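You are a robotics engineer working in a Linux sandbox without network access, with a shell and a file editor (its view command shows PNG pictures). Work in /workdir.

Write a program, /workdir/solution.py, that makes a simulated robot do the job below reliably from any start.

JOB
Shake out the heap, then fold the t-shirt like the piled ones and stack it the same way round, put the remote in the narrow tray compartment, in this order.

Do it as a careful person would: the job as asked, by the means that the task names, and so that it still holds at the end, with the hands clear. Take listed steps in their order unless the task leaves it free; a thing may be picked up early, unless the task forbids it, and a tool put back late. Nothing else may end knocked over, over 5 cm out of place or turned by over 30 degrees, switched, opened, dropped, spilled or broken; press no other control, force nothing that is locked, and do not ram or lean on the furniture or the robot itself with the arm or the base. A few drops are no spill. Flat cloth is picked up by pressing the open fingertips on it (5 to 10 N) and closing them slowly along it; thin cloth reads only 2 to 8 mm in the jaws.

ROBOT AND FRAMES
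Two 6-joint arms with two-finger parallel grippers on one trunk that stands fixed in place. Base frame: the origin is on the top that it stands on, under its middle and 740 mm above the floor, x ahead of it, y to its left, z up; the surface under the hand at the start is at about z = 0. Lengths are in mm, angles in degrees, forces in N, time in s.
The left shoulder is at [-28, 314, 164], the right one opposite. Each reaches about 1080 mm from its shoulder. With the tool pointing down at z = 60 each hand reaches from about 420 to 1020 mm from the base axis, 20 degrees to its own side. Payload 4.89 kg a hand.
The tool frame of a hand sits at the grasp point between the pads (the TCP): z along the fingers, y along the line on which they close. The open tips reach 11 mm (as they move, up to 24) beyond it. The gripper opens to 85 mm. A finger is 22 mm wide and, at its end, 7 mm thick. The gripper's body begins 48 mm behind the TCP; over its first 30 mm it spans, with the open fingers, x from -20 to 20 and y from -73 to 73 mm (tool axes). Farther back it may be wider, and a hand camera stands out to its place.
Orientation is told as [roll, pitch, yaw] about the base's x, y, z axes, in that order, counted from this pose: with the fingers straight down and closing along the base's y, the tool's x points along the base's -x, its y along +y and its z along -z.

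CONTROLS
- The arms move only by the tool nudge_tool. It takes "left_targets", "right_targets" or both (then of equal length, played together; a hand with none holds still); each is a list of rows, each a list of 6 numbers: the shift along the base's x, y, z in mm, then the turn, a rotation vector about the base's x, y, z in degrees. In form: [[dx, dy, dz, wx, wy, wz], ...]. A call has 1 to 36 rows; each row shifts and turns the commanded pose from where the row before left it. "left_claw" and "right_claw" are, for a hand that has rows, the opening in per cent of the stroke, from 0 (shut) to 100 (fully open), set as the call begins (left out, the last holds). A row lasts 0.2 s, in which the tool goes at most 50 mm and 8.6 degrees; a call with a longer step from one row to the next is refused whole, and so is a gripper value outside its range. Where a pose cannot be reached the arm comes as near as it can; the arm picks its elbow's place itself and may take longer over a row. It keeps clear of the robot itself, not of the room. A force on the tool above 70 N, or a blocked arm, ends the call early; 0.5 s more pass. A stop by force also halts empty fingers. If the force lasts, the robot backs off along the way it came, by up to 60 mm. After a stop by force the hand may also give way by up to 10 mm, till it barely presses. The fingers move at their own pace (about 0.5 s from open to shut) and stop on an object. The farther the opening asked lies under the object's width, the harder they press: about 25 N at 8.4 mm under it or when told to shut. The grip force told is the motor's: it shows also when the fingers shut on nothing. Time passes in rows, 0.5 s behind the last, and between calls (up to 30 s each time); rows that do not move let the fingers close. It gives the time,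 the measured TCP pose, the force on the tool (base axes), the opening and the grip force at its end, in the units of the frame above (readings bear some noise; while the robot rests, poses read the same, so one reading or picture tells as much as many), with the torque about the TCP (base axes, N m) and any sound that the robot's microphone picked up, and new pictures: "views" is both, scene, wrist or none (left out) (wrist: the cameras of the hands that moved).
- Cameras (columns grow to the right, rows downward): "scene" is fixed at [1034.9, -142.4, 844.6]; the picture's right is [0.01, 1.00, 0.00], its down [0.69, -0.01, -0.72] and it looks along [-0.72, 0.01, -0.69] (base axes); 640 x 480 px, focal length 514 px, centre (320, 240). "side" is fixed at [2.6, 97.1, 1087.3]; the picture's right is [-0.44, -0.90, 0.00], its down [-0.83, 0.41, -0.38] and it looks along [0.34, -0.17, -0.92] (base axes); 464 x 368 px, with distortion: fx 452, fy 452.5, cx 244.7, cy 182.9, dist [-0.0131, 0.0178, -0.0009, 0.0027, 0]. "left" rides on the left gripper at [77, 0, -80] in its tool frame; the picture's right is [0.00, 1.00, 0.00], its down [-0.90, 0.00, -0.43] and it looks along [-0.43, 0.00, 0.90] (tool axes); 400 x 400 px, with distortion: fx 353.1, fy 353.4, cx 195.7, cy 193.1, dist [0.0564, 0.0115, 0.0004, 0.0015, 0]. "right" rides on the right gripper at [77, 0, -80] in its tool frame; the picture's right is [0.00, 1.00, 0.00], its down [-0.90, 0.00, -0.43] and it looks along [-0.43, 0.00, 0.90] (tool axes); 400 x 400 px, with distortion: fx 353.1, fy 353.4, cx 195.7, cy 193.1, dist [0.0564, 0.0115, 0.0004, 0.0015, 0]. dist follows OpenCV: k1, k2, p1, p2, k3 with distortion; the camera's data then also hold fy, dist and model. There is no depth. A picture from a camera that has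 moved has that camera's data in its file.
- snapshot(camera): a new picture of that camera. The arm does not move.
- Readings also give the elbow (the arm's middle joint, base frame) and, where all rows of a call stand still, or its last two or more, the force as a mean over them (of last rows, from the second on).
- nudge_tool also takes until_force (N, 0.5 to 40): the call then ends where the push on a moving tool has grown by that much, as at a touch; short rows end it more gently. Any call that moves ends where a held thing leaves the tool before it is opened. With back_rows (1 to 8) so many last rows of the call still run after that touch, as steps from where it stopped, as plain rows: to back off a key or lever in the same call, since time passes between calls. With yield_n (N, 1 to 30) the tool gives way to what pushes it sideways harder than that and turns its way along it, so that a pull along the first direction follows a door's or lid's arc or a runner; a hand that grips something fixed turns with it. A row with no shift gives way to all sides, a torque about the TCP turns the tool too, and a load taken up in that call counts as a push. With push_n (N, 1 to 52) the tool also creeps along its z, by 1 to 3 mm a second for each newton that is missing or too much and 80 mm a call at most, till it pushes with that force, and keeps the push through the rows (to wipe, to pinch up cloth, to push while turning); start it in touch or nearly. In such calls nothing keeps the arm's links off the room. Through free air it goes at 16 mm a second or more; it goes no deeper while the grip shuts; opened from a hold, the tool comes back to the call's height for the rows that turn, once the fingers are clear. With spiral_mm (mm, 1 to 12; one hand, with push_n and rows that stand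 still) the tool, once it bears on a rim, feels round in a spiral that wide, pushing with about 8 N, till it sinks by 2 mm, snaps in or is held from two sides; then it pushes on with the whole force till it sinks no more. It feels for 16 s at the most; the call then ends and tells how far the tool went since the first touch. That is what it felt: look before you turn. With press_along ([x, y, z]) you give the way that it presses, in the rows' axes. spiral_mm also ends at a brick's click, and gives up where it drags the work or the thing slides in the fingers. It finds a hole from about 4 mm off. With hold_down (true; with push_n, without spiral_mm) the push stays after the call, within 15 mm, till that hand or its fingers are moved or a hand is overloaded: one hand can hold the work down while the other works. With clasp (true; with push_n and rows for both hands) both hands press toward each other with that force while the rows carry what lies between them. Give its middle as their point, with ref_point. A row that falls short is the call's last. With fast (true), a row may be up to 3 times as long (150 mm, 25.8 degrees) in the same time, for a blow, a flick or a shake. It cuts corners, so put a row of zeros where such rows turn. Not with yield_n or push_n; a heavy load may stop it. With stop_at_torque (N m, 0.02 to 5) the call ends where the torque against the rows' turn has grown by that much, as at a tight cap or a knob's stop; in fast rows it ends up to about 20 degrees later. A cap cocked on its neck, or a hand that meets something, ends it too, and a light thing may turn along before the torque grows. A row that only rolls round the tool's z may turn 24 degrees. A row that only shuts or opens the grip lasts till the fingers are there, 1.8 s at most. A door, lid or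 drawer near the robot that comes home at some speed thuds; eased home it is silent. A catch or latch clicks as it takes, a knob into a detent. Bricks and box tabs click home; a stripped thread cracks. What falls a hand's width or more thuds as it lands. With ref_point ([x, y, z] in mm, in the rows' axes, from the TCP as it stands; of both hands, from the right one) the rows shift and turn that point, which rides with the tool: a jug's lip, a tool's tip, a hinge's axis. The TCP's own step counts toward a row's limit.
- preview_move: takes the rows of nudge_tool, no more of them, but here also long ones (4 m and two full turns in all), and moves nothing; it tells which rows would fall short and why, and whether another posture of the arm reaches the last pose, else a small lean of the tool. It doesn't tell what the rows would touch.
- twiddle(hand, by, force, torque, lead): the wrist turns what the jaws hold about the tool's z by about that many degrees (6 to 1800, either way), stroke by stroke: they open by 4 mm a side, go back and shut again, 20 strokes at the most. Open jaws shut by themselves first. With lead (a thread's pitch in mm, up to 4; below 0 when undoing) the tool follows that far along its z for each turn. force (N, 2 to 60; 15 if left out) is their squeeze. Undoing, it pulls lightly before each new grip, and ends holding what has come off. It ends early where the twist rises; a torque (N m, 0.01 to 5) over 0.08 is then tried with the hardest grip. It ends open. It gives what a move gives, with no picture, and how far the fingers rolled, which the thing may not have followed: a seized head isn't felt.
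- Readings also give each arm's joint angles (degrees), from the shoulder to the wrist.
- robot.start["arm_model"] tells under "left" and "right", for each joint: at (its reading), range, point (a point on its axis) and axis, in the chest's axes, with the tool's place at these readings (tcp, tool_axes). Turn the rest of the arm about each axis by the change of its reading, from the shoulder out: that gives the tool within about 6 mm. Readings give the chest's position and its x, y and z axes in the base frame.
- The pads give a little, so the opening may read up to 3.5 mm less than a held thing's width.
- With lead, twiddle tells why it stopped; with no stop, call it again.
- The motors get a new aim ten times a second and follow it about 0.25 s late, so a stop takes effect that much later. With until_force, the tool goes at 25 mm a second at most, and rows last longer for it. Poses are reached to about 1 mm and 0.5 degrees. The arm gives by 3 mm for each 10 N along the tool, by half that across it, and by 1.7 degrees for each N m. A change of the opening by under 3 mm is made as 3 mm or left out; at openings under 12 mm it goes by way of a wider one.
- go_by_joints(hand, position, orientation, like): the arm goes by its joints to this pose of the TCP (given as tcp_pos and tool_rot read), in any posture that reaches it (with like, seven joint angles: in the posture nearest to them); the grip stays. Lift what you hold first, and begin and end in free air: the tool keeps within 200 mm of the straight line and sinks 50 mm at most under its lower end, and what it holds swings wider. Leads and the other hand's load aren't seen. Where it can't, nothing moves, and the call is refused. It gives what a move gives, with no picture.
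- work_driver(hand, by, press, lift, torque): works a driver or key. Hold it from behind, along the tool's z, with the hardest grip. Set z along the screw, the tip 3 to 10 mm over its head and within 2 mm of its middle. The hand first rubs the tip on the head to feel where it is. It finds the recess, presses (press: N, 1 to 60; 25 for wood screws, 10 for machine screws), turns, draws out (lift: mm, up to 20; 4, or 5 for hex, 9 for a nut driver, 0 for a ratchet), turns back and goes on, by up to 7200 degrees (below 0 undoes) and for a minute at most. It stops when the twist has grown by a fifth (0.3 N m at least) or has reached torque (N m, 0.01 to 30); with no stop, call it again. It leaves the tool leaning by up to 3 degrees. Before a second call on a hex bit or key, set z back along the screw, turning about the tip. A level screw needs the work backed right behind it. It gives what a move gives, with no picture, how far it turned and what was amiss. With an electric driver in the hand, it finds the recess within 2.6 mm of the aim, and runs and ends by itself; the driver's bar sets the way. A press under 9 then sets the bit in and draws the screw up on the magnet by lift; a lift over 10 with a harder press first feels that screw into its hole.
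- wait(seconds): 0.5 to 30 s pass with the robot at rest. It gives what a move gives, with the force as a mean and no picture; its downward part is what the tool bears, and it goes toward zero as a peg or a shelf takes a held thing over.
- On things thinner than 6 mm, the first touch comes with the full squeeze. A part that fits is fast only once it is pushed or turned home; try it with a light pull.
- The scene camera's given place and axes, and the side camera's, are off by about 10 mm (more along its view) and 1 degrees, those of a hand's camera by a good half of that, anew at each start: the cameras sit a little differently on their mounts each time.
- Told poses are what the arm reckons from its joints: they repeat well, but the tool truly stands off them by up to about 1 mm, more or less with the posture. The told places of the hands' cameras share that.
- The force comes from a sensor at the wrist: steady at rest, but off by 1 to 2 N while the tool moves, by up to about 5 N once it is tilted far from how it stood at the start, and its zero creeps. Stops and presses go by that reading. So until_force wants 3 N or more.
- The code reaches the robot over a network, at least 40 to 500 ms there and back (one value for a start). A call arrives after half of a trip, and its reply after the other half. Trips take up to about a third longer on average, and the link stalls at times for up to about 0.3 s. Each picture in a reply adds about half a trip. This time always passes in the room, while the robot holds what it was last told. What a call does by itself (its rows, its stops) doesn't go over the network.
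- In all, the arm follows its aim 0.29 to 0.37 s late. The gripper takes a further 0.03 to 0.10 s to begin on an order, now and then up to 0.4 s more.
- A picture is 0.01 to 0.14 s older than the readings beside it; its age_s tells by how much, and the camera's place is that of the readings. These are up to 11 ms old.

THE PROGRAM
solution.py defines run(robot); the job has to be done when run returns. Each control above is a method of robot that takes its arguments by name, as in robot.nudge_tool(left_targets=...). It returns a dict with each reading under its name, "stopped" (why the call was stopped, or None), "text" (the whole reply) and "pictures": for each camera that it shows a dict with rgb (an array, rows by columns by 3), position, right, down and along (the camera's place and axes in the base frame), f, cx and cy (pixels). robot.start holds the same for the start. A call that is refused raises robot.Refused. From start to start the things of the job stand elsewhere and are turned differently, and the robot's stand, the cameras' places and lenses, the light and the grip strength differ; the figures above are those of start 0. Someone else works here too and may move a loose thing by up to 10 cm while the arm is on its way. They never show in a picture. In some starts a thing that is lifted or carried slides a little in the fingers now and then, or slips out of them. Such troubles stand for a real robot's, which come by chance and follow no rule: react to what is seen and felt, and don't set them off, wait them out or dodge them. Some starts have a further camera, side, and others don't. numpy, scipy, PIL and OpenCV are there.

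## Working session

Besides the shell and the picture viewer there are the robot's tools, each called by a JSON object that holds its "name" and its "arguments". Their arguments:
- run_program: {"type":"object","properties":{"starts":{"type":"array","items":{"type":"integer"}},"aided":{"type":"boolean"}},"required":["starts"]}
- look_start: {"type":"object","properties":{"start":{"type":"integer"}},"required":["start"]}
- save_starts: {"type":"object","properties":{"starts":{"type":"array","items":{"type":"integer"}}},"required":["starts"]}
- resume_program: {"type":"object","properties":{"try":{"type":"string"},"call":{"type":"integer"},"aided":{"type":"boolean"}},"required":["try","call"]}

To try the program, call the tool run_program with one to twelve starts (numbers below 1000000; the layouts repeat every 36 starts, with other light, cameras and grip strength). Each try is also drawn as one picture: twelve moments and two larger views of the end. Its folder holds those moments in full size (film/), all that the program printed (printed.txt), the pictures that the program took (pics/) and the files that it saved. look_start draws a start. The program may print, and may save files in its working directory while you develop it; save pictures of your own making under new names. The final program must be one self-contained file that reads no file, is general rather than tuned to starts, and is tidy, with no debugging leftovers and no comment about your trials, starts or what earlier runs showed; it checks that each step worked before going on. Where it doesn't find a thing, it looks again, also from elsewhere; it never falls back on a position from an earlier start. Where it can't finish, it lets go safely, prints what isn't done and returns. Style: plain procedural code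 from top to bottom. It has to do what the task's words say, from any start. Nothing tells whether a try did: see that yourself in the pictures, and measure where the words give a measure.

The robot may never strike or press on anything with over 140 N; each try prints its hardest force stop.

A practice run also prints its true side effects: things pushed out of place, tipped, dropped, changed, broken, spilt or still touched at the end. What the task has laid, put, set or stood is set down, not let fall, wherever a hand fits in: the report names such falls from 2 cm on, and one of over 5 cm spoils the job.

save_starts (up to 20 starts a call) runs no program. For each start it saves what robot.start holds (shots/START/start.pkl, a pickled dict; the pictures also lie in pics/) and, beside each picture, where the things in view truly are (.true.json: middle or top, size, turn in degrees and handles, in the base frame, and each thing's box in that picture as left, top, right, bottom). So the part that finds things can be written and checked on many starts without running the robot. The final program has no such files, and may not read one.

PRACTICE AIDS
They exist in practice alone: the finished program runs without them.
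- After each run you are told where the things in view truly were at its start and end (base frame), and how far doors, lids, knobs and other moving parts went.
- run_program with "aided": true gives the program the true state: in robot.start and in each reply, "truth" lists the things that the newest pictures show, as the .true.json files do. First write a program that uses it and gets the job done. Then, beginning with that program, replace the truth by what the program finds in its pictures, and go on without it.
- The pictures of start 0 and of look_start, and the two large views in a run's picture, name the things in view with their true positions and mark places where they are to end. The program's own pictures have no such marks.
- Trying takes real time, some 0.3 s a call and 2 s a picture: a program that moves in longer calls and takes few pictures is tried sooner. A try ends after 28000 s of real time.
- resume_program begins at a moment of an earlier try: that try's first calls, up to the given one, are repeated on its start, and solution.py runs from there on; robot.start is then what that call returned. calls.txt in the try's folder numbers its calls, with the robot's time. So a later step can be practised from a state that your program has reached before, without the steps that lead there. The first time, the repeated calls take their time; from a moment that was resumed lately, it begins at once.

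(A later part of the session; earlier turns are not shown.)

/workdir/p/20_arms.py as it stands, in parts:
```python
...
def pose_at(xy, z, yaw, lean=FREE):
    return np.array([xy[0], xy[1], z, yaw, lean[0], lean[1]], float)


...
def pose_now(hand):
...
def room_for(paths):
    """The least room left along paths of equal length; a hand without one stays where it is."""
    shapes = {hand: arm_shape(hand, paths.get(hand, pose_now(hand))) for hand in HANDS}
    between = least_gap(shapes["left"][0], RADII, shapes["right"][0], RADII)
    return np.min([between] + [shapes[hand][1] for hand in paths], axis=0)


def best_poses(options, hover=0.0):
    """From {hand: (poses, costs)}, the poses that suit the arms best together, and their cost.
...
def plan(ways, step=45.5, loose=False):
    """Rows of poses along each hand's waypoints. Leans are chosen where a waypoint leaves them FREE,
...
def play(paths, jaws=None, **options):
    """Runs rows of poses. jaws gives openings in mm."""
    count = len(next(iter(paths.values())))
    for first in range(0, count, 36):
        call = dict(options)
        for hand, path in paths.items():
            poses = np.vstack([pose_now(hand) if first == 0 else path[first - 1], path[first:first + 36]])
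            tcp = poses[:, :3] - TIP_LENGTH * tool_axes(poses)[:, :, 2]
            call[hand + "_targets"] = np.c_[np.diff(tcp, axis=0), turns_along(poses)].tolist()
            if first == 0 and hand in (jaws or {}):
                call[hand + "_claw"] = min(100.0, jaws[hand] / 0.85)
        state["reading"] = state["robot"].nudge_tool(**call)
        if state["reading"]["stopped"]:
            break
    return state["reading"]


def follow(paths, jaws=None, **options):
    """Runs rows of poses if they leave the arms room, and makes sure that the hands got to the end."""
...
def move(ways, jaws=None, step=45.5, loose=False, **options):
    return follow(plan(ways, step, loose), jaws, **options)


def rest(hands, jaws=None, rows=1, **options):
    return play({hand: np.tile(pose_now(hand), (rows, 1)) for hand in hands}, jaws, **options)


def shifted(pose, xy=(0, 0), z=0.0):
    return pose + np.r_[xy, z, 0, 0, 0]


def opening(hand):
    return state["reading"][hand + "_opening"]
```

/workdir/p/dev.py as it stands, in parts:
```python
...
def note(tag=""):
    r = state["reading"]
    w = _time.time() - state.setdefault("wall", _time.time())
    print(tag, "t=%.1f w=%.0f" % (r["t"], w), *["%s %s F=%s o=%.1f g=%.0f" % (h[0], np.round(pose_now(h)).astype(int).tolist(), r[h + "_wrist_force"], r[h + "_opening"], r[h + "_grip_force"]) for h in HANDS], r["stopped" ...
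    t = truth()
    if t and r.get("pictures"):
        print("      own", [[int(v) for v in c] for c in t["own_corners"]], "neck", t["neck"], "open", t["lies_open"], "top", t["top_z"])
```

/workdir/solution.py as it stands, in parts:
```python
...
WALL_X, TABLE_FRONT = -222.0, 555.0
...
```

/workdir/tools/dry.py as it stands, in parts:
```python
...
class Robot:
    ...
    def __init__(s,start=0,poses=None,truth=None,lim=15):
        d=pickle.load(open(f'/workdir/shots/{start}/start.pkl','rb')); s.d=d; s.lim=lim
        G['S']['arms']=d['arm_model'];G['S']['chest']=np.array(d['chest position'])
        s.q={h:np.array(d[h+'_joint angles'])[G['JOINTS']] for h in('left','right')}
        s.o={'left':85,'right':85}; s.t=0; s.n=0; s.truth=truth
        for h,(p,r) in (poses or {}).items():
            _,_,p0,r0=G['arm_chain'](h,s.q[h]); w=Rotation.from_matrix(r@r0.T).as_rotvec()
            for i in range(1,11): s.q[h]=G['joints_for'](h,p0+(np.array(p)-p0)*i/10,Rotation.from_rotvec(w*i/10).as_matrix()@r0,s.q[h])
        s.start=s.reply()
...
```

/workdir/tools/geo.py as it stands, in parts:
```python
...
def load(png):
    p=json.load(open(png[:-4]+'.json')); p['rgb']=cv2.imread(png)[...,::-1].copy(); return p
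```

```bash
cd /workdir && cat > p/10_head.py <<'E'
"""Shake out a heaped t-shirt, fold it, stack it on the pile, and put the remote in the tray."""
import cv2
import numpy as np
from scipy.optimize import least_squares
from scipy.spatial import cKDTree
from scipy.spatial.transform import Rotation

HANDS = ("left", "right")
SIDE = {"left": 1.0, "right": -1.0}
UP = np.array([0.0, 0.0, 1.0])
FREE = (np.nan, np.nan)
state = {}


class Setback(Exception):
    """A step did not work, and the job has to be taken up again from a fresh look."""


# ---------------------------------------------------------------- plane geometry
# A frame is [x, y, bearing]. In it, u runs along the bearing and v to the left of that.

def unit(v):
    return v / np.maximum(np.linalg.norm(v, axis=-1, keepdims=True), 1e-9)


def heading(degrees):
    return np.array([np.cos(np.radians(degrees)), np.sin(np.radians(degrees))])


def bearing(v):
    return np.degrees(np.arctan2(v[1], v[0]))


def wrapped(degrees, period=360.0):
    return (degrees + period / 2) % period - period / 2


def local(points, frame):
    return (points - frame[:2]) @ np.c_[heading(frame[2]), heading(frame[2] + 90)]


def placed(uv, frame):
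    return frame[:2] + np.asarray(uv, float) @ np.array([heading(frame[2]), heading(frame[2] + 90)])


def box_around(points):
    """The smallest box round the points: a frame at its middle along its longer side, and its size."""
    middle, size, angle = cv2.minAreaRect(points.astype(np.float32))
    return np.r_[middle, angle + 90 * (size[0] < size[1])], np.sort(size)[::-1]


def box_corners(frame, size):
    return placed(np.array([[-1, -1], [1, -1], [1, 1], [-1, 1]]) * size / 2, frame)


def beyond_box(points, frame, size):
    """How far each point lies outside the box."""
    return (np.abs(local(points, frame)) - size / 2).max(axis=-1)


E
python3 - <<'E'
s=open('/workdir/p/20_arms.py').read()
s=s.replace('''                call[hand + "_claw"] = min(100.0, jaws[hand] / 0.85)
''','''                call[hand + "_claw"] = min(100.0, jaws[hand] / 0.85)
                state["shut"][hand] = jaws[hand] == 0
''')
open('/workdir/p/20_arms.py','w').write(s)
E
cat > p/30_hands.py <<'E'
# ---------------------------------------------------------------- the hands

PINCH_OPENING = 36.0
PARKED = {"left": pose_at((430, 330), 280, -40, (0, 0)), "right": pose_at((450, -480), 300, 40, (0, 0))}


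def holds(hand):
    return state["shut"][hand] and opening(hand) > 1.0


def check_hold(hands):
    if not all(holds(hand) for hand in hands):
        raise Setback("the cloth slipped out of a hand")


def travel(goals, jaws=None, clear=125.0, then=None):
    """Takes empty hands up, across and down to their goals, and on to the poses in then.
    Where they would be in each other's way they go in turn, or by way of their parking places."""
    best = None
    for order in ("together", "left", "right", "around"):
        ways = {}
        for hand, goal in goals.items():
            here = pose_now(hand)
            risen = pose_at(here, max(clear, here[2]), here[3])
            over = pose_at(goal, max(clear, goal[2]), goal[3]) if goal[2] < clear else goal
            between = {"together": [], hand: [over], "around": [PARKED[hand]]}.get(order, [risen])
            ways[hand] = [risen] + between + [over, goal] + ([then[hand]] if then else [])
        paths = plan(ways, loose=True)
        room = room_for(paths).min()
        if best is None or room > best[0] + 3:
            best = room, paths
        if room > 26:
            break
    return follow(best[1], jaws)


def pinch_options(hand, spot, closing, liked_yaw=None):
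    """Poses that set the open fingertips on the table at the spot, closing along that bearing."""
    poses, costs = [], []
    yaw_now = pose_now(hand)[3]
    for twist in (0, -15, 15):
        side = heading(closing + twist + 90)
        for tilt in (0, -12, 12, -24, 24, -35, 35, -45, 45):
            height = 11 * abs(np.sin(np.radians(tilt))) - 1
            for turn in (-360, -180, 0, 180):
                yaw = (closing + 90) % 180 + twist + turn
                poses.append(pose_at(spot - 6 * np.sign(tilt) * side, height, yaw, side * tilt))
                turning = abs(yaw - yaw_now) / 180 if liked_yaw is None else ((yaw - liked_yaw) / 70) ** 2
                costs.append(tilt ** 2 / 300 + twist ** 2 / 100 + turning)
    return np.array(poses), np.array(costs)


def pinch_poses(spots):
    """The best poses, and their cost, for pinches at {hand: (spot, closing bearing[, liked yaw])}."""
    return best_poses({hand: pinch_options(hand, *spot) for hand, spot in spots.items()}, hover=40)


def press_down(goals, force=7.0):
    """Lowers the hands until each presses with that force or is at its goal."""
    pending = dict(goals)
    for _ in goals:
        paths = {hand: np.linspace(pose_now(hand), goal, 5)[1:] for hand, goal in pending.items()}
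        stopped = play(paths, until_force=force)["stopped"] or ""
        pending = {hand: goal for hand, goal in pending.items() if hand not in stopped}
        if not stopped or not pending:
            break


def pinch(spots, width=PINCH_OPENING):
    """Pinches cloth off the table and tells whether every hand got hold of it."""
    goals, _ = pinch_poses(spots)
    travel({hand: shifted(goal, z=40) for hand, goal in goals.items()}, dict.fromkeys(goals, width),
           then={hand: shifted(goal, z=11) for hand, goal in goals.items()})
    pending = goals
    for attempt in range(2):
        if attempt:
            play({hand: shifted(pose_now(hand), z=2)[None] for hand in pending}, dict.fromkeys(pending, width))
        press_down({hand: shifted(goal, z=-1 - attempt) for hand, goal in pending.items()})
        rest(pending, dict.fromkeys(pending, 0.0))
        pending = {hand: goal for hand, goal in pending.items()
                   if not holds(hand) or state["reading"][hand + "_grip_force"] < 12}
        if not pending:
            break
    if all(holds(hand) for hand in goals):
        return True
    release(goals)
    return False


def release(hands, width=26.0, away=(0, 0)):
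    """Opens the jaws and draws them out of the cloth, first toward away and then up."""
    rest(hands, dict.fromkeys(hands, width))
    away = np.array(away, float)
    move({hand: [shifted(pose_now(hand), 0.7 * away, 14), shifted(pose_now(hand), away, 60)] for hand in hands})


def hold_now():
    """How the two hands stand: their middle, the bearing and distance from right to left, their own yaws."""
    left, right = pose_now("left"), pose_now("right")
    angle = 90 + wrapped(bearing(left - right) - 90)
    yaws = {"left": left[3] - angle, "right": right[3] - angle}
    return (left + right)[:2] / 2, angle, np.linalg.norm((left - right)[:2]), yaws


def carry(stations, width=None, step=45.5):
    """Carries the cloth between the hands through stations (middle, height, bearing from right to left)."""
    _, _, width_now, yaws = hold_now()
    move({hand: [pose_at(np.array(middle) + SIDE[hand] * heading(angle) * (width or width_now) / 2, z, yaws[hand] + angle)
                 for middle, z, angle in stations] for hand in HANDS}, step=step)
    check_hold(HANDS)


def pull_taut(most):
    """Draws the hands apart until the cloth pulls, by most at the most, and eases off again."""
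    outward = {hand: SIDE[hand] * heading(hold_now()[1]) for hand in HANDS}
    steps = np.arange(4.0, most / 2 + 4, 4.0)
    play({hand: np.array([shifted(pose_now(hand), step * outward[hand]) for step in steps]) for hand in HANDS},
         until_force=3.0)
    play({hand: shifted(pose_now(hand), -6 * outward[hand])[None] for hand in HANDS})
    check_hold(HANDS)


def shake(hands):
    flicks = [(50, 50), (50, 50), (-20, -10), (-20, -10)] * 2 + [(0, 0)] * 2
    follow({hand: np.array([shifted(pose_now(hand), (dx, 0), dz) for dx, dz in flicks]) for hand in hands}, fast=True)
    check_hold(hands)


E
cat > p/40_eyes.py <<'E'
# ---------------------------------------------------------------- the cameras
# Pictures from the hand cameras are redrawn as maps of a level plane, rows along x and columns along y.

CELL = 2.0
GRID = np.stack(np.meshgrid(np.arange(-60, 700, CELL), np.arange(-760, 580, CELL), indexing="ij"), axis=-1)
VIEW_HEIGHT = 585.0
WORK_VIEW = np.array([425.0, -165.0])
ALL_VIEWS = {"left": [(390, 260), (400, 60), (300, 360), (450, 420)],
             "right": [(440, -430), (425, -165), (300, -540), (450, 0)]}
PILE_TOP, REMOTE_TOP, TRAY_TOP = 46.0, 25.0, 24.0
REMOTE_SIZE, TRAY_SIZE = np.array([110.0, 40.0]), np.array([350.0, 235.0])
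COMPARTMENT_SIZE, COMPARTMENT_OFFSET = np.array([70.0, 220.0]), 135.0


def take_picture(hand, xy, height=VIEW_HEIGHT, yaw=0.0, lean=25.0):
    """A picture from above xy. At a lean of 25 degrees the camera looks straight down."""
    other = HANDS[hand == "left"]
    view = pose_at(np.array(xy) + 26 * heading(yaw), height - 127, yaw, lean * heading(yaw))
    travel({hand: view, other: PARKED[other]}, {hand: 85.0})
    return dict(rest([hand], views="wrist")["pictures"][hand], hand=hand)


def camera_of(picture, mount=None):
    """The camera's place and axes, corrected for how it sits on its mount."""
    mount = state["mount"][picture["hand"]] if mount is None else mount
    axes = np.c_[picture["right"], picture["down"], picture["along"]]
    return picture["position"] + axes @ mount[:3], axes @ Rotation.from_rotvec(mount[3:], degrees=True).as_matrix()


def colours_at(picture, points, z):
    """The picture's colours at an array of points on the level z; NaN where it does not show them."""
    place, axes = camera_of(picture)
    rays = (np.dstack([points, np.full(points.shape[:2], z)]) - place) @ axes
    x, y = np.moveaxis(np.clip(rays[..., :2] / np.maximum(rays[..., 2:], 1), -0.9, 0.9), -1, 0)
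    k1, k2, p1, p2, k3 = picture.get("dist") or (0,) * 5
    square = x * x + y * y
    radial = 1 + square * (k1 + square * (k2 + square * k3))
    columns = picture["cx"] + picture["f"] * (x * radial + 2 * p1 * x * y + p2 * (square + 2 * x * x))
    rows = picture["cy"] + picture.get("fy", picture["f"]) * (y * radial + 2 * p2 * x * y + p1 * (square + 2 * y * y))
    rgb = cv2.GaussianBlur(np.asarray(picture["rgb"], np.float32), (3, 3), 0.7)
    return cv2.remap(rgb, columns.astype(np.float32), rows.astype(np.float32), cv2.INTER_LINEAR,
                     borderValue=(np.nan,) * 3)


def patches(mask, seeds, colours, least_area):
    """The filled patches of a mask that hold seeds, largest first, each with whether all of it is in view."""
    unseen = cv2.dilate(np.isnan(colours[..., 0]).astype(np.uint8), np.ones((5, 5))) > 0
    clean = cv2.morphologyEx(mask.astype(np.uint8), cv2.MORPH_OPEN, np.ones((2, 2)), anchor=(0, 0))
    clean = np.roll(clean, (1, 1), axis=(0, 1)) & mask
    found = []
    for contour in sorted(cv2.findContours(clean, cv2.RETR_EXTERNAL, cv2.CHAIN_APPROX_NONE)[0], key=cv2.contourArea)[::-1]:
        if cv2.contourArea(contour) * CELL ** 2 < least_area:
            break
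        patch = cv2.drawContours(np.zeros_like(clean), [contour], -1, 1, -1) > 0
        if seeds[patch].mean() > 0.25:
            found.append((patch, not unseen[patch].any()))
    return found


def cloth_patches(picture, z, allowed=True):
    """The patches of teal cloth, each with its white print and whether all of it is in view."""
    colours = colours_at(picture, GRID, z)
    red, green, blue = np.moveaxis(colours, -1, 0)
    teal = (green - red) / (green + red + 20) * (blue > 0.75 * green) * (blue < 1.4 * green) * allowed
    found = []
    for patch, whole in patches(teal > 0.14, teal > 0.24, colours, 2500):
        inner = cv2.erode(patch.astype(np.uint8), np.ones((5, 5))) > 0
        white = inner & (red > 2.2 * np.median(red[patch]) + 10) & (blue > 0.88 * red) & (teal < 0.14)
        found.append((patch, white, whole))
    return found


def remote_in(picture):
    """The cells of the yellow remote, if all of it shows."""
    colours = colours_at(picture, GRID, REMOTE_TOP / 2)
    red, green, blue = np.moveaxis(colours, -1, 0)
    yellow = (1 - (blue + 3) / (red + 3)) * (green > 0.6 * red) * (red > 35)
    for patch, whole in patches(yellow > 0.55, yellow > 0.64, colours, 2500):
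        hull = cv2.convexHull(np.argwhere(patch)[:, ::-1].astype(np.int32))
        cells = GRID[cv2.fillConvexPoly(np.zeros(patch.shape, np.uint8), hull, 1) > 0]
        if whole and np.abs(box_around(cells)[1] - REMOTE_SIZE - 5).max() < 18:
            return cells
    return None


def pile_in(picture, z=PILE_TOP):
    """The cells of the pile and of the largest blot of its print, if all of the pile shows."""
    for patch, white, whole in sorted(cloth_patches(picture, z), key=lambda found: -found[1].sum()):
        blots = cv2.morphologyEx(white.astype(np.uint8), cv2.MORPH_OPEN, cv2.getStructuringElement(cv2.MORPH_ELLIPSE, (11, 11)))
        count, labels, stats, _ = cv2.connectedComponentsWithStats(blots)
        if whole and count > 1 and patch.sum() > 0.75 * box_around(GRID[patch])[1].prod() / CELL ** 2:
            return GRID[patch], GRID[labels == 1 + stats[1:, cv2.CC_STAT_AREA].argmax()]
    return None


def search(hand, finder, name, first=None):
    """Looks from one place after another until the finder has something; gives that and the picture."""
    for xy in ([] if first is None else [first]) + ALL_VIEWS[hand] * 2:
        picture = take_picture(hand, xy)
        found = finder(picture)
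        if found is not None:
            return found, picture
    raise Setback("the %s is nowhere to be seen" % name)


def landmark_in(picture):
    """A well-defined point for each camera: the middle of the pile's print, or of the remote."""
    if picture["hand"] == "left":
        found = pile_in(picture)
        return None if found is None else np.r_[found[1].mean(0), PILE_TOP]
    cells = remote_in(picture)
    return None if cells is None else np.r_[cells.mean(0), REMOTE_TOP / 2]


def landmark_misfits(mount, sightings):
    """How far the places of one landmark in several pictures disagree, with the camera mounted so."""
    spots = []
    for picture, ray, z in sightings:
        place, axes = camera_of(picture, mount)
        spots.append(place[:2] + (axes @ ray)[:2] * (z - place[2]) / (axes @ ray)[2])
    return np.r_[(spots - np.mean(spots, axis=0)).ravel() / 0.7, mount / [4, 4, 4, 0.5, 0.5, 0.5]]


def calibrate(hand):
    """Finds how the hand's camera sits on its mount, from views of one landmark from several sides."""
    views = [(560, -80, 40, 130, 25), (560, 0, 40, -150, 25), (560, 0, 40, 150, 25), (560, 80, 40, -130, 25),
             (360, 80, 20, 0, 25), (360, 0, 60, 0, 25), (400, 0, -130, 0, 0)]
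    for _ in range(3):
        mark, _ = search(hand, landmark_in, "pile" if hand == "left" else "remote")
        sightings = []
        for height, yaw, ahead, aside, lean in views:
            xy = placed((ahead, -SIDE[hand] * aside), np.r_[mark[:2], -SIDE[hand] * yaw])
            try:
                picture = take_picture(hand, xy, height, -SIDE[hand] * yaw, lean)
            except Setback:
                continue
            point = landmark_in(picture)
            if point is not None:
                place, axes = camera_of(picture)
                sightings.append((picture, (point - place) @ axes, point[2]))
        if len(sightings) >= 5:
            fit = least_squares(landmark_misfits, np.zeros(6), args=(sightings,))
            if np.abs(fit.fun).max() < 5:
                state["mount"][hand] = fit.x
                return


def rim_contrast(picture, frames):
    """For each frame, how much brighter it is just outside a tray lying there than on its rim."""
    edge = np.linspace(-0.42, 0.42, 14)
    ring = np.vstack([np.c_[edge, np.full(14, side / 2)][:, ::order] for side in (-1, 1) for order in (-1, 1)])
    outward = np.trunc(2 * ring)
    inside, outside = (np.log(colours_at(picture, np.array([placed(ring * TRAY_SIZE + step * outward, frame) for frame in frames]),
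                                         TRAY_TOP)[..., 0] + 8) for step in (-3, 3))
    return np.nan_to_num(outside - inside).mean(axis=1)


def find_tray():
    """Looks at the tray, and notes where it, its narrow compartment and the pile are.
    The pile's frame points from its collar to its fold; the print lies toward the fold."""
    known = state.get("pile")
    (cells, blot), picture = search("left", pile_in, "pile", None if known is None else known[:2] + (85, 0))
    pile, size = box_around(cells)
    pile[2] = wrapped(pile[2] + 180 * (local(blot.mean(0), pile)[0] < 0))
    tray = pile
    for reach, count in (((52, 24, 6), (27, 13, 9)), ((4, 4, 1.5), (9, 9, 7))):
        steps = np.stack(np.meshgrid(*map(np.linspace, -np.array(reach), reach, count)), axis=-1).reshape(-1, 3)
        frames = np.c_[placed(steps[:, :2], tray), tray[2] + steps[:, 2]]
        tray = frames[rim_contrast(picture, frames).argmax()]
    free_end = -np.sign(local(pile[:2], tray)[0])
    state.update(tray=tray, compartment=np.r_[placed((free_end * COMPARTMENT_OFFSET, 0), tray), tray[2]])
    return pile, size, blot.mean(0)


def look_at_shirt(z=4.0):
    """The loose shirt from above: its cells, its outline, and the area of print that shows."""
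    allowed = beyond_box(GRID, state["pile"], state["pile size"]) > 12
    views = [WORK_VIEW] + ALL_VIEWS["right"]
    shirt = None
    for _ in range(len(views)):
        picture = take_picture("right", views.pop(0))
        remote = remote_in(picture)
        if remote is not None:
            state["remote"] = box_around(remote)[0]
        shift = (GRID - camera_of(picture)[0][:2]) * PILE_TOP / VIEW_HEIGHT
        found = cloth_patches(picture, z, allowed & (beyond_box(GRID - shift, state["pile"], state["pile size"]) > 12))
        if found:
            patch, white, whole = found[0]
            rim = patch & (cv2.erode(patch.astype(np.uint8), np.ones((3, 3))) == 0)
            again = shirt is not None
            shirt = {"cells": GRID[patch], "outline": GRID[rim], "patch": patch, "print": white.sum() * CELL ** 2}
            if whole or again:
                break
            middle = (shirt["cells"].min(0) + shirt["cells"].max(0)) / 2
            views.insert(0, np.clip(middle + (50, 0), (330, -520), (480, 0)))
    if shirt is None:
        raise Setback("the shirt is nowhere to be seen")
    return shirt


E
cat runs/012_start0/pics/103_left.json | head -c 900; python3 -c "
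import pickle
d=pickle.load(open('/workdir/shots/0/start.pkl','rb'));print({k:(type(v).__name__, v if k!='rgb' else v.shape) for k,v in d['pictures']['right'].items()})"
```

```text
{"position": [355.1, 264.3, 434.1], "right": [-0.0015, 1.0, 0.001], "down": [0.9999, 0.0015, 0.0124], "along": [0.0124, 0.0011, -0.9999], "f": 353.1, "cx": 195.7, "cy": 193.1, "fy": 353.4, "dist": [0.0564, 0.0115, 0.0004, 0.0015, 0], "model": "radial", "age_s": 0.122}{'position': ('ndarray', array([ 381. , -413.8,  356.1])), 'right': ('ndarray', array([-3.0e-04,  1.0e+00,  2.5e-03])), 'down': ('ndarray', array([ 9.024e-01, -8.000e-04,  4.310e-01])), 'along': ('ndarray', array([ 0.431 ,  0.0024, -0.9024])), 'f': ('float', 353.1), 'cx': ('float', 195.7), 'cy': ('float', 193.1), 'fy': ('float', 353.4), 'dist': ('ndarray', array([0.0564, 0.0115, 0.0004, 0.0015, 0.    ])), 'model': ('str', 'radial'), 'age_s': ('float', 0.127), 'rgb': ('ndarray', (400, 400, 3))}
```

```bash
cd /workdir && python3 -c "
import pickle,collections,numpy as np
c=collections.Counter()
for s in range(36):
    d=pickle.load(open(f'/workdir/shots/{s}/start.pkl','rb'))
    for h in('left','right'):
        p=d['pictures'][h]; c[(p.get('model'),p['rgb'].shape,round(p['f']/10)*10,len(p.get('dist',[])))]+=1
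print(c)"
sed -i 's/picture.get("dist") or (0,) \* 5/picture.get("dist", np.zeros(5))/' p/40_eyes.py
cat > p/50_shapes.py <<'E'
# ---------------------------------------------------------------- the shirt's shape
# The shirt's frame has its origin in the middle of the hem and points to the collar.

HALF_WIDTH, LENGTH, SPAN = 157.0, 416.0, 464.0
SEAM = np.linspace((60, HALF_WIDTH), (225, HALF_WIDTH), 18)
SHOULDER = np.linspace((376, 122), (409, 58), 10)


def find_hem(shirt):
    """The frame in which the outline is most like a hem between two side seams, and how like (up to 1)."""
    coarse = cv2.resize(shirt["patch"].astype(np.float32), None, fx=0.5, fy=0.5, interpolation=cv2.INTER_AREA)
    offsets = np.stack(np.meshgrid(*[np.arange(-60, 61) * 2 * CELL] * 2, indexing="ij"), axis=-1)
    best = -1, None
    for angle in range(0, 360, 4):
        u, v = np.moveaxis(local(offsets, np.array([0, 0, angle])), -1, 0)
        outside = np.where(u < 125, np.maximum(-u, np.abs(v) - HALF_WIDTH), np.inf)
        inner, outer = np.abs(outside + 22) < 14, np.abs(outside - 22) < 14
        likeness = cv2.filter2D(coarse, -1, inner / inner.sum() - outer / outer.sum(), borderType=cv2.BORDER_CONSTANT)
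        if likeness.max() > best[0]:
            row, column = np.unravel_index(likeness.argmax(), likeness.shape)
            best = likeness.max(), np.r_[GRID[2 * row, 2 * column], angle]
    return best[1], best[0]


def edge_misfits(frame, edges, outline):
    return outline.query(placed(edges, frame))[0]


def fit_body(shirt, frame, sides=(1, -1)):
    """Settles the frame on the side seams and shoulders of these sides; gives it and how far they are off."""
    edges = np.vstack([edge * (1, side) for side in sides for edge in (SEAM, SHOULDER)] + [SHOULDER[6:] * (1, -sides[0])])
    outline = cKDTree(shirt["outline"])
    fits = [least_squares(edge_misfits, np.r_[placed((shift, 0), frame), frame[2]], args=(edges, outline), loss="cauchy",
                          f_scale=4.0, x_scale=(1, 1, 0.25), diff_step=None, jac="3-point") for shift in (0, -25, -50)]
    fit = min(fits, key=lambda each: each.cost)
    return fit.x, np.percentile(fit.fun, 88)


def pinchable(shirt):
    """The cells of cloth where open fingers find bare table around them."""
    cells = shirt["cells"]
    free = (cells[:, 0] < TABLE_FRONT - 17) & (cells[:, 0] > 135) & (cells[:, 1] > -660)
    free &= beyond_box(cells, state["tray"], TRAY_SIZE) > 18
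    free &= beyond_box(cells, state["remote"], REMOTE_SIZE) > 18
    if not free.any():
        raise Setback("the shirt lies where it cannot be pinched")
    return cells[free]


def corner_spot(cells, worth):
    """A place to pinch, just inside the cell that is worth most."""
    return cells[np.linalg.norm(cells - cells[worth.argmax()], axis=1) < 25].mean(0)


def hem_spot(cells, frame, side):
    u, v = local(cells, frame).T
    return corner_spot(cells, side * v - u - 2 * np.maximum(0, u - 110))


def sleeve_spot(cells, frame, side):
    u, v = local(cells, frame).T
    return corner_spot(cells, side * v + 0.1 * u - 2 * np.maximum(0, np.abs(u - 320) - 70))


def sleeve_reach(shirt, frame, side):
    u, v = local(shirt["outline"], frame).T
    return np.max(side * v, where=np.abs(u - 320) < 90, initial=0)


def farthest_ends(cells):
    hull = cv2.convexHull(cells.astype(np.float32))[:, 0]
    lengths = np.linalg.norm(hull[:, None] - hull, axis=2)
    return hull[list(np.unravel_index(lengths.argmax(), lengths.shape))].astype(float)


def ready_to_fold(shirt, tries):
    """The shirt's frame if it lies flat and face down with its collar away from the robot, else None.
    The more tries it has taken, the less is asked of it."""
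    frame, likeness = find_hem(shirt)
    if likeness < 0.7 or shirt["print"] > 400 or abs(wrapped(frame[2])) > 25:
        return None
    frame, misfit = fit_body(shirt, frame)
    cells = pinchable(shirt)
    hem = max(local(hem_spot(cells, frame, side), frame)[0] for side in (1, -1))
    sleeve = min(sleeve_reach(shirt, frame, side) for side in (1, -1))
    if misfit < 9 + 2 * tries and hem < 55 + 8 * tries and sleeve > 190 - 12 * tries:
        return frame
    return None


def possible_holds(shirt):
    """Pairs of places by which two hands may open the shirt further. Each comes as the spots for the left
    and the right hand, what kind of hold it is, and how many more holds it is likely to need."""
    cells = pinchable(shirt)
    holds_found = []
    frame, likeness = find_hem(shirt)
    if likeness > 0.78:
        flat = len(shirt["cells"]) * CELL ** 2 > 0.8 * 2 * HALF_WIDTH * LENGTH
        front_up = shirt["print"] > 400
        for side in (1, -1):
            hem = hem_spot(cells, frame, side)
            ends_face_down = (side > 0) != front_up
            holds_found.append((hem, hem_spot(cells, frame, -side), "hem", 0 if ends_face_down else 2 if flat else 0.5))
            if flat:
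                sleeve = sleeve_spot(cells, frame, side)
                more = 1.5 - sleeve_reach(shirt, frame, side) / 460
                holds_found += [(hem, sleeve, "hem and sleeve", more), (sleeve, hem, "sleeve and hem", more + 0.1)]
        return holds_found

    ends = farthest_ends(cells)
    line = np.r_[ends[0], bearing(ends[1] - ends[0])]
    length = np.linalg.norm(ends[1] - ends[0])
    u, v = local(cells, line).T
    if length > 400 and np.abs(v).max() > 190:
        tip = corner_spot(cells, np.abs(v))
        end = corner_spot(cells, -u if local(tip, line)[0] < length / 2 else u)
        holds_found += [(end, tip, "hem and sleeve", 1), (tip, end, "sleeve and hem", 1.1)]
    if length > 435:
        first, last = corner_spot(cells, -u), corner_spot(cells, u)
        holds_found += [(first, last, "ends", 2), (last, first, "ends", 2)]
    return holds_found


E
cat > p/60_shirt.py <<'E'
# ---------------------------------------------------------------- shaking the shirt out

LAY_END = {"hem": (180.0, 0.0), "hem and sleeve": (205.0, -25.0), "sleeve and hem": (205.0, 25.0), "ends": (225.0, 0.0)}


def free_strip():
    """The y at which the remote ends and the y at which the tray begins."""
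    return box_corners(state["remote"], REMOTE_SIZE)[:, 1].max(), box_corners(state["tray"], TRAY_SIZE)[:, 1].min()


def trail_down():
    """Lays the shirt that hangs from the right hand out in a line across the table."""
    yaw = pose_now("right")[3]
    end = (330, min(20, free_strip()[1] - 50))
    move({"right": [pose_at((275, -500), 490, yaw), pose_at((290, -290), 250, yaw), pose_at(end, 12, yaw)]})
    release(["right"])


def lift_and_trail(shirt):
    """Takes the shirt up by its outermost tip, shakes it and trails it out."""
    cells = pinchable(shirt)
    middle = shirt["cells"].mean(0)
    spot = corner_spot(cells, np.linalg.norm(cells - middle, axis=1) - 0.3 * cells[:, 1])
    if not pinch({"right": (spot, bearing(spot - middle), 20.0)}):
        return
    yaw = pose_now("right")[3]
    move({"right": [pose_at((spot + middle) / 2, 220, yaw), pose_at((400, -250), 520, yaw)]})
    shake(["right"])
    trail_down()


def choose_hold(shirt):
    """The two-handed hold that promises most and suits the arms, or None."""
    best = 60, None
    for left, right, kind, more in possible_holds(shirt):
        angle = 90 + wrapped(bearing(left - right) - 90)
        if abs(angle - 90) < 125 and np.linalg.norm(left - right) > 230:
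            spots = {"left": (left, angle, angle - 90), "right": (right, angle, angle - 90)}
            cost = pinch_poses(spots)[1] + 20 * more + ((angle - 90) / 70) ** 2
            if cost < best[0]:
                best = cost, (spots, kind)
    return best[1]


def shake_and_lay(spots, kind):
    """Takes the shirt up in both hands, shakes it, and draws it flat over the table's front edge."""
    if not pinch(spots):
        return
    middle, angle, width, _ = hold_now()
    low, high = free_strip()
    end_x, shift = LAY_END[kind]
    y = max(high - 265, min((low + high) / 2, high - 245)) + shift
    y = min(y, high - width / 2 - 45)
    aloft = np.array([470, y])
    carry([(0.8 * middle + 0.2 * aloft, 180, angle + (90 - angle) * 0.1),
           (0.3 * middle + 0.7 * aloft, 430, angle + (90 - angle) * 0.55), (aloft, 450, 90)], width - 12)
    pull_taut(50 if kind == "hem" else min(150, 560 - width))
    shake(HANDS)
    y = min(y, high - hold_now()[2] / 2 - 35)
    carry([((x, y), z, 90) for x, z in ((600, 405), (560, 305), (end_x + 200, 146), (end_x + 55, 22), (end_x, 7))])
    release(HANDS, 30.0, (-10, 0))


def shake_out():
    """Works the shirt open until it lies flat and face down. Gives the last look at it and its frame."""
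    tries = 0
    while state["holds left"] > 0:
        shirt = look_at_shirt()
        low, high = free_strip()
        if high - low < SPAN + 10:
            park_remote()
            shirt = look_at_shirt()
        frame = ready_to_fold(shirt, max(0, tries - 1)) if state["shaken"] else None
        if frame is not None:
            return shirt, frame
        state["holds left"] -= 1
        hold = choose_hold(shirt)
        if hold is None:
            lift_and_trail(shirt)
        else:
            shake_and_lay(*hold)
            state["shaken"] = True
            tries += hold[1] == "hem" and shirt["print"] < 400 and hold[0]["left"][1] > 50
    raise Setback("the shirt would not lie flat")


# ---------------------------------------------------------------- folding and stacking

def swing_over(ends, height):
    """Takes each hand on an arc to its end pose; height is the arc's height as a part of its radius."""
    ways = {}
    for hand, end in ends.items():
        here = pose_now(hand)
        radius = np.linalg.norm((end - here)[:2]) / 2
        ways[hand] = [pose_at(here[:2] + (end - here)[:2] * (1 - np.cos(angle)) / 2,
                              here[2] + (end - here)[2] * angle / np.pi + max(40, height * radius) * np.sin(angle), here[3])
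                      for angle in np.radians([45, 80, 115, 150])] + [end]
    move(ways, step=36)
    check_hold(ends)


def fold_side(shirt, frame, side, sides_left):
    """Folds one side of the shirt, with its sleeve, over onto its back."""
    for attempt in range(3):
        if attempt:
            shirt = look_at_shirt()
            frame, _ = fit_body(shirt, frame, sides_left)
        cells = pinchable(shirt)
        spots = hem_spot(cells, frame, side), sleeve_spot(cells, frame, side)
        choices = [{"left": (spots[k], frame[2] + 90), "right": (spots[1 - k], frame[2] + 90)} for k in (0, 1)]
        choice = min(choices, key=lambda each: pinch_poses(each)[1])
        if pinch(choice):
            break
    else:
        raise Setback("the side of the shirt could not be pinched")
    ends = {}
    for hand in HANDS:
        here = pose_now(hand)
        u, v = local(here[:2], frame)
        crease = state["fold size"][1] / 2 + np.interp(u, (10, 330), (-9, 4))
        ends[hand] = pose_at(placed((u, 2 * side * crease - v), frame), 11, here[3])
    swing_over(ends, 0.8)
    release(HANDS, 22.0, -side * 30 * heading(frame[2] + 90))


def strip_frame(shirt, frame):
    """The frame of the folded shirt, from its two long edges, with its origin at the collar's tips."""
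    for _ in range(2):
        u, v = local(shirt["cells"], frame).T
        marks = np.linspace(u.min() + 45, u.max() - 55, 8)
        middles = [np.ptp(v[np.abs(u - mark) < 8]) / 2 + v[np.abs(u - mark) < 8].min() for mark in marks]
        slope, offset = np.polyfit(marks - u.max(), middles, 1)
        frame = np.r_[placed((u.max(), offset), frame), frame[2] + np.degrees(np.arctan(slope))]
    return frame


def end_spots(shirt, frame, inset):
    """Two places to pinch at the end opposite the collar, so far inside that end."""
    u, v = local(shirt["cells"], frame).T
    spots = {}
    for hand in HANDS:
        aside = SIDE[hand] * (np.max(SIDE[hand] * v[u < u.min() + 60]) - 24)
        spots[hand] = placed((u[np.abs(v - aside) < 8].min() + inset, aside), frame)
    return spots


def pinch_end(frame, inset, width, z):
    """Pinches the folded shirt at the end opposite its collar. Gives its frame."""
    for _ in range(3):
        shirt = look_at_shirt(z)
        frame = strip_frame(shirt, frame)
        if np.ptp(local(shirt["outline"], frame)[:, 1]) > state["fold size"][1] + 45:
            raise Setback("a side of the shirt did not stay folded")
        spots = end_spots(shirt, frame, inset)
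        if pinch({hand: (spots[hand], frame[2], frame[2] - SIDE[hand] * 90) for hand in HANDS}, width):
            return frame
    raise Setback("the end of the shirt could not be pinched")


def fold_across(frame):
    """Folds the hem end of the strip over toward the collar."""
    frame = pinch_end(frame, 13, PINCH_OPENING, 10.0)
    ends = {}
    for hand in HANDS:
        here = pose_now(hand)
        u, v = local(here[:2], frame)
        lean = placed((35, SIDE[hand] * 20), frame) - frame[:2]
        ends[hand] = pose_at(placed((-2 * (state["fold size"][0] + 10) - u, v), frame), 36, here[3], lean)
    swing_over(ends, 0.8)
    release(HANDS, 22.0, 40 * heading(frame[2]))
    return frame


def stack(frame):
    """Lifts the folded shirt by its fold and lays it on the pile, collar first, so that it turns face up."""
    state["pile"], state["pile size"], state["print"] = find_tray()
    pile = state["pile"]
    frame = pinch_end(frame, 14, 46.0, 12.0)
    middle, angle, width, _ = hold_now()
    ahead = heading(frame[2])
    across_pile = pile[2] + 90 + wrapped(angle - frame[2] - 90)
    carry([(middle + 50 * ahead, 126, angle), (middle + 130 * ahead, 226, angle), (middle + 130 * ahead + (0, 30), 280, angle),
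           (placed((20, -120), pile), 290, across_pile), (placed((-112, 0), pile), 276, across_pile)], width + 4)
    end = state["fold size"][0] / 2 - 26
    carry([(placed((u, 0), pile), z, across_pile) for u, z in ((-88, 221), (-8, 156), (end - 26, 91), (end, 56))], step=36)
    release(HANDS, 30.0, 8 * heading(pile[2]))


def fold_and_stack(shirt, frame):
    fold_side(shirt, frame, 1, (1, -1))
    shirt = look_at_shirt()
    frame, _ = fit_body(shirt, frame, (-1,))
    fold_side(shirt, frame, -1, (-1,))
    stack(fold_across(frame))


E
cat > p/70_remote.py <<'E'
# ---------------------------------------------------------------- the remote

def find_remote():
    """Looks for the remote, then closer at it. Gives its frame."""
    cells, _ = search("right", remote_in, "remote", state["remote"][:2] + (30, 0) if "remote" in state else None)
    closer = remote_in(take_picture("right", cells.mean(0) + (20, 0), 340))
    state["remote"] = box_around(cells if closer is None else closer)[0]
    return state["remote"]


def holds_remote():
    return state["shut"]["right"] and abs(opening("right") - REMOTE_SIZE[1]) < 7


def set_remote_down():
    here = pose_now("right")
    press_down({"right": pose_at(here, 3, here[3], here[4:])}, 4.0)
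    rest(["right"], {"right": REMOTE_SIZE[1] + 7})
    move({"right": [shifted(pose_now("right"), z=130)]})


def move_remote(goal, floor):
    """Grips the remote by its sides, carries it low to the frame goal, and sets it down on that floor."""
    remote = find_remote()
    yaw = goal[2] + wrapped(remote[2] - goal[2], 180)
    grip = pose_at(remote, 10 + 4 * (beyond_box(remote[:2], state["tray"], TRAY_SIZE) < 0), yaw, (0, 0))
    travel({"right": shifted(grip, z=40)}, {"right": 62.0})
    press_down({"right": grip}, 6.0)
    rest(["right"], {"right": 0.0}, rows=2)
    if not holds_remote():
        release(["right"], 62.0)
        return
    before = placed((-min(190, np.linalg.norm((goal - remote)[:2]) / 2), 0), goal)
    move({"right": [shifted(grip, z=36)] + [pose_at(xy, z, goal[2], (0, 0))
                                            for xy, z in ((before, 46), (goal, 46), (goal, floor + 20))]}, step=36)
    if not holds_remote():
        raise Setback("the remote slipped out of the hand")
    set_remote_down()


def park_remote():
    """Makes room for the shirt."""
    move_remote(np.array([430.0, -570.0, 90.0]), 0.0)
    find_remote()


def remote_in_place():
    cells = remote_in(take_picture("right", state["compartment"][:2], 420, -60))
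    if cells is None:
        return False
    state["remote"] = box_around(cells)[0]
    return beyond_box(box_corners(state["remote"], REMOTE_SIZE), state["compartment"], COMPARTMENT_SIZE).max() < 3


def put_remote_away():
    for _ in range(4):
        find_tray()
        compartment = state["compartment"]
        goal = compartment[:2] + 4 * unit(compartment[:2] - state["tray"][:2])
        move_remote(np.r_[goal, (compartment[2] + 90) % 180], 4.0)
        if remote_in_place():
            return
    raise Setback("the remote would not go into its compartment")


E
cat > p/80_run.py <<'E'
# ---------------------------------------------------------------- the job

def let_go():
    """Lays down whatever the hands hold and takes them clear."""
    try:
        holding = [hand for hand in HANDS if holds(hand)]
        if holds_remote():
            set_remote_down()
        elif any(pose_now(hand)[2] > 70 for hand in holding):
            poses = {hand: pose_now(hand) for hand in holding}
            if len(holding) == 1:
                other = HANDS[holding[0] == "left"]
                travel({other: PARKED[other]})
            shift = (340, -170) - np.mean([pose[:2] for pose in poses.values()], axis=0)
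            move({hand: [pose_at(pose[:2] + shift, z, pose[3]) for z in (max(pose[2], 300), 30)] for hand, pose in poses.items()})
    except Setback as setback:
        print("Could not lay the load down first:", setback)
    rest(HANDS, {hand: max(30.0, opening(hand) + 7) for hand in HANDS})
    play({hand: np.linspace(pose_now(hand), shifted(pose_now(hand), z=60 * (pose_now(hand)[2] < 200)), 3)[1:] for hand in HANDS})


def prepare():
    for hand in HANDS:
        calibrate(hand)
    find_remote()
    state["pile"], state["pile size"], state["print"] = find_tray()
    state["fold size"] = np.array([224.0, 188.0])


def do_shirt():
    fold_and_stack(*shake_out())


def run(robot):
    state.update({"robot": robot, "reading": robot.start, "shut": dict.fromkeys(HANDS, False), "holds left": 16,
                  "shaken": False, "mount": {hand: np.zeros(6) for hand in HANDS}})
    steps = [(prepare, "finding the things"), (do_shirt, "folding and stacking the shirt"),
             (put_remote_away, "putting the remote in the tray")]
    setbacks = 0
    while steps and setbacks < 8:
        try:
            steps[0][0]()
            steps.pop(0)
        except (Setback, robot.Refused) as setback:
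            print("Setback in %s: %s" % (steps[0][1], setback))
            setbacks += 1
            let_go()
    try:
        travel(PARKED)
    except (Setback, robot.Refused) as setback:
        print("The hands stay where they are:", setback)
    print("Not done: " + ", ".join(name for _, name in steps) if steps else "Done.")
E
cat > p/dev.py <<'E'


# ==== development logging
import time as _time, pickle as _pickle, traceback as _tb
_wall = _time.time()
_n = [0]


def _truth(name="teal"):
    t = state["reading"].get("truth") or []
    return [x for x in (t if isinstance(t, list) else t.get("things", [])) if name in x["name"]]


def _r(a):
    return np.round(np.asarray(a, float), 0).astype(int).tolist()


def _note(tag):
    r = state["reading"]
    print("  %-14s c=%d t=%.0f w=%.0f" % (tag, _n[0], r["t"], _time.time() - _wall), *["%s %s F=%s o=%.1f g=%.0f" % (h[0], _r(pose_now(h)), _r(r[h + "_wrist_force"]), r[h + "_opening"], r[h + "_grip_force"]) for h in HANDS], (r.get("stopped") or "")[:40], sep=" | ")


def _wrap(name, after=None, before=None):
    inner = globals()[name]

    def outer(*a, **k):
        if before:
            before(*a, **k)
        out = inner(*a, **k)
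        if after:
            after(out, *a, **k)
        return out
    globals()[name] = outer


def _after_look(shirt, *a):
    k = state["looks"] = state.get("looks", 0) + 1
    t = _truth()
    _note("LOOK %d" % k)
    if t:
        print("      own", _r(t[0]["own_corners"]), "neck", _r(t[0]["neck"]), "open", t[0]["lies_open"], "top", t[0]["top_z"])
    print("      area %d print %d" % (len(shirt["cells"]) * 4, shirt["print"]))
    _pickle.dump({"picture": state["last picture"], "truth": t, "call": _n[0], "state": {k: v for k, v in state.items() if k not in ("robot", "reading", "last picture")}}, open("look%02d.pkl" % k, "wb"))


def _after_tray(out):
    k = state["trays"] = state.get("trays", 0) + 1
    print("   TRAY c=%d pile" % _n[0], np.round(out[0], 1), np.round(out[1]), "print", np.round(out[2]), "tray", np.round(state["tray"], 1), "comp", np.round(state["compartment"], 1))
    print("      true", [(x["name"][:6], x.get("centre", x.get("top")), x.get("yaw")) for n in ("folded", "tray") for x in _truth(n)], [(x["centre"], x["corners"], x["neck"]) for x in _truth() if x["centre"][1] > 120])
    _pickle.dump({"picture": state["last picture"], "truth": _truth(""), "state": {k: v for k, v in state.items() if k not in ("robot", "reading", "last picture")}}, open("tray%02d.pkl" % k, "wb"))


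def _count(robot):
    class Counted:
        Refused = robot.Refused
        start = robot.start

        def nudge_tool(self, **k):
            _n[0] += 1
            return robot.nudge_tool(**k)

        def snapshot(self, **k):
            _n[0] += 1
            return robot.snapshot(**k)
    return Counted()


_wrap("take_picture", lambda p, *a, **k: state.__setitem__("last picture", p))
_wrap("look_at_shirt", _after_look)
_wrap("find_tray", _after_tray)
_wrap("find_remote", lambda out: print("   REMOTE", np.round(out, 1), [(x["centre"], x["yaw"]) for x in _truth("remote")]))
_wrap("calibrate", lambda out, hand: (print("   MOUNT", hand, np.round(state["mount"][hand], 2)), _note("calibrated")))
_wrap("pinch", lambda ok, spots, *a: _note("pinch %s" % ok))
_wrap("pull_taut", lambda out, most: _note("taut %.0f" % hold_now()[2]), lambda most: _note("slack %.0f" % hold_now()[2]))
_wrap("release", None, lambda *a, **k: _note("release"))
_wrap("find_hem", lambda out, s: state.__setitem__("hem", (np.round(out[0]), round(float(out[1]), 2))))
_wrap("fit_body", lambda out, *a: print("      body", np.round(out[0], 1), "misfit %.1f" % out[1]))
_wrap("choose_hold", lambda out, s: print("      hem", state["hem"], "HOLD", out and (out[1], _r(out[0]["left"][0]), _r(out[0]["right"][0]))))
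_wrap("fold_side", None, lambda s, f, side, *a: print("   FOLD SIDE", side))
_wrap("strip_frame", lambda f, s, *a: print("      strip", np.round(f, 1), "size", np.round(np.ptp(local(s["cells"], f), axis=0))))
_wrap("set_remote_down", None, lambda: _note("remote down"))
_wrap("let_go", None, lambda: (_note("let go"), print(_tb.format_exc()[-500:])))
_run = run


def run(robot):
    _run(_count(robot))
    _note("end")
E
cat > mk.sh <<'E'
#!/bin/bash
cd /workdir/p
if [ $# = 0 ]; then set -- [1-8]0_*.py dev.py; fi
if [ "$1" = final ]; then set -- [1-8]0_*.py; fi
cat "$@" > ../solution.py
E
./mk.sh; python3 -c "exec(open('/workdir/solution.py').read())"; wc solution.py
```

```text
Counter({('radial', (400, 400, 3), 350, 5): 72})
 1143  6691 52243 solution.py
```

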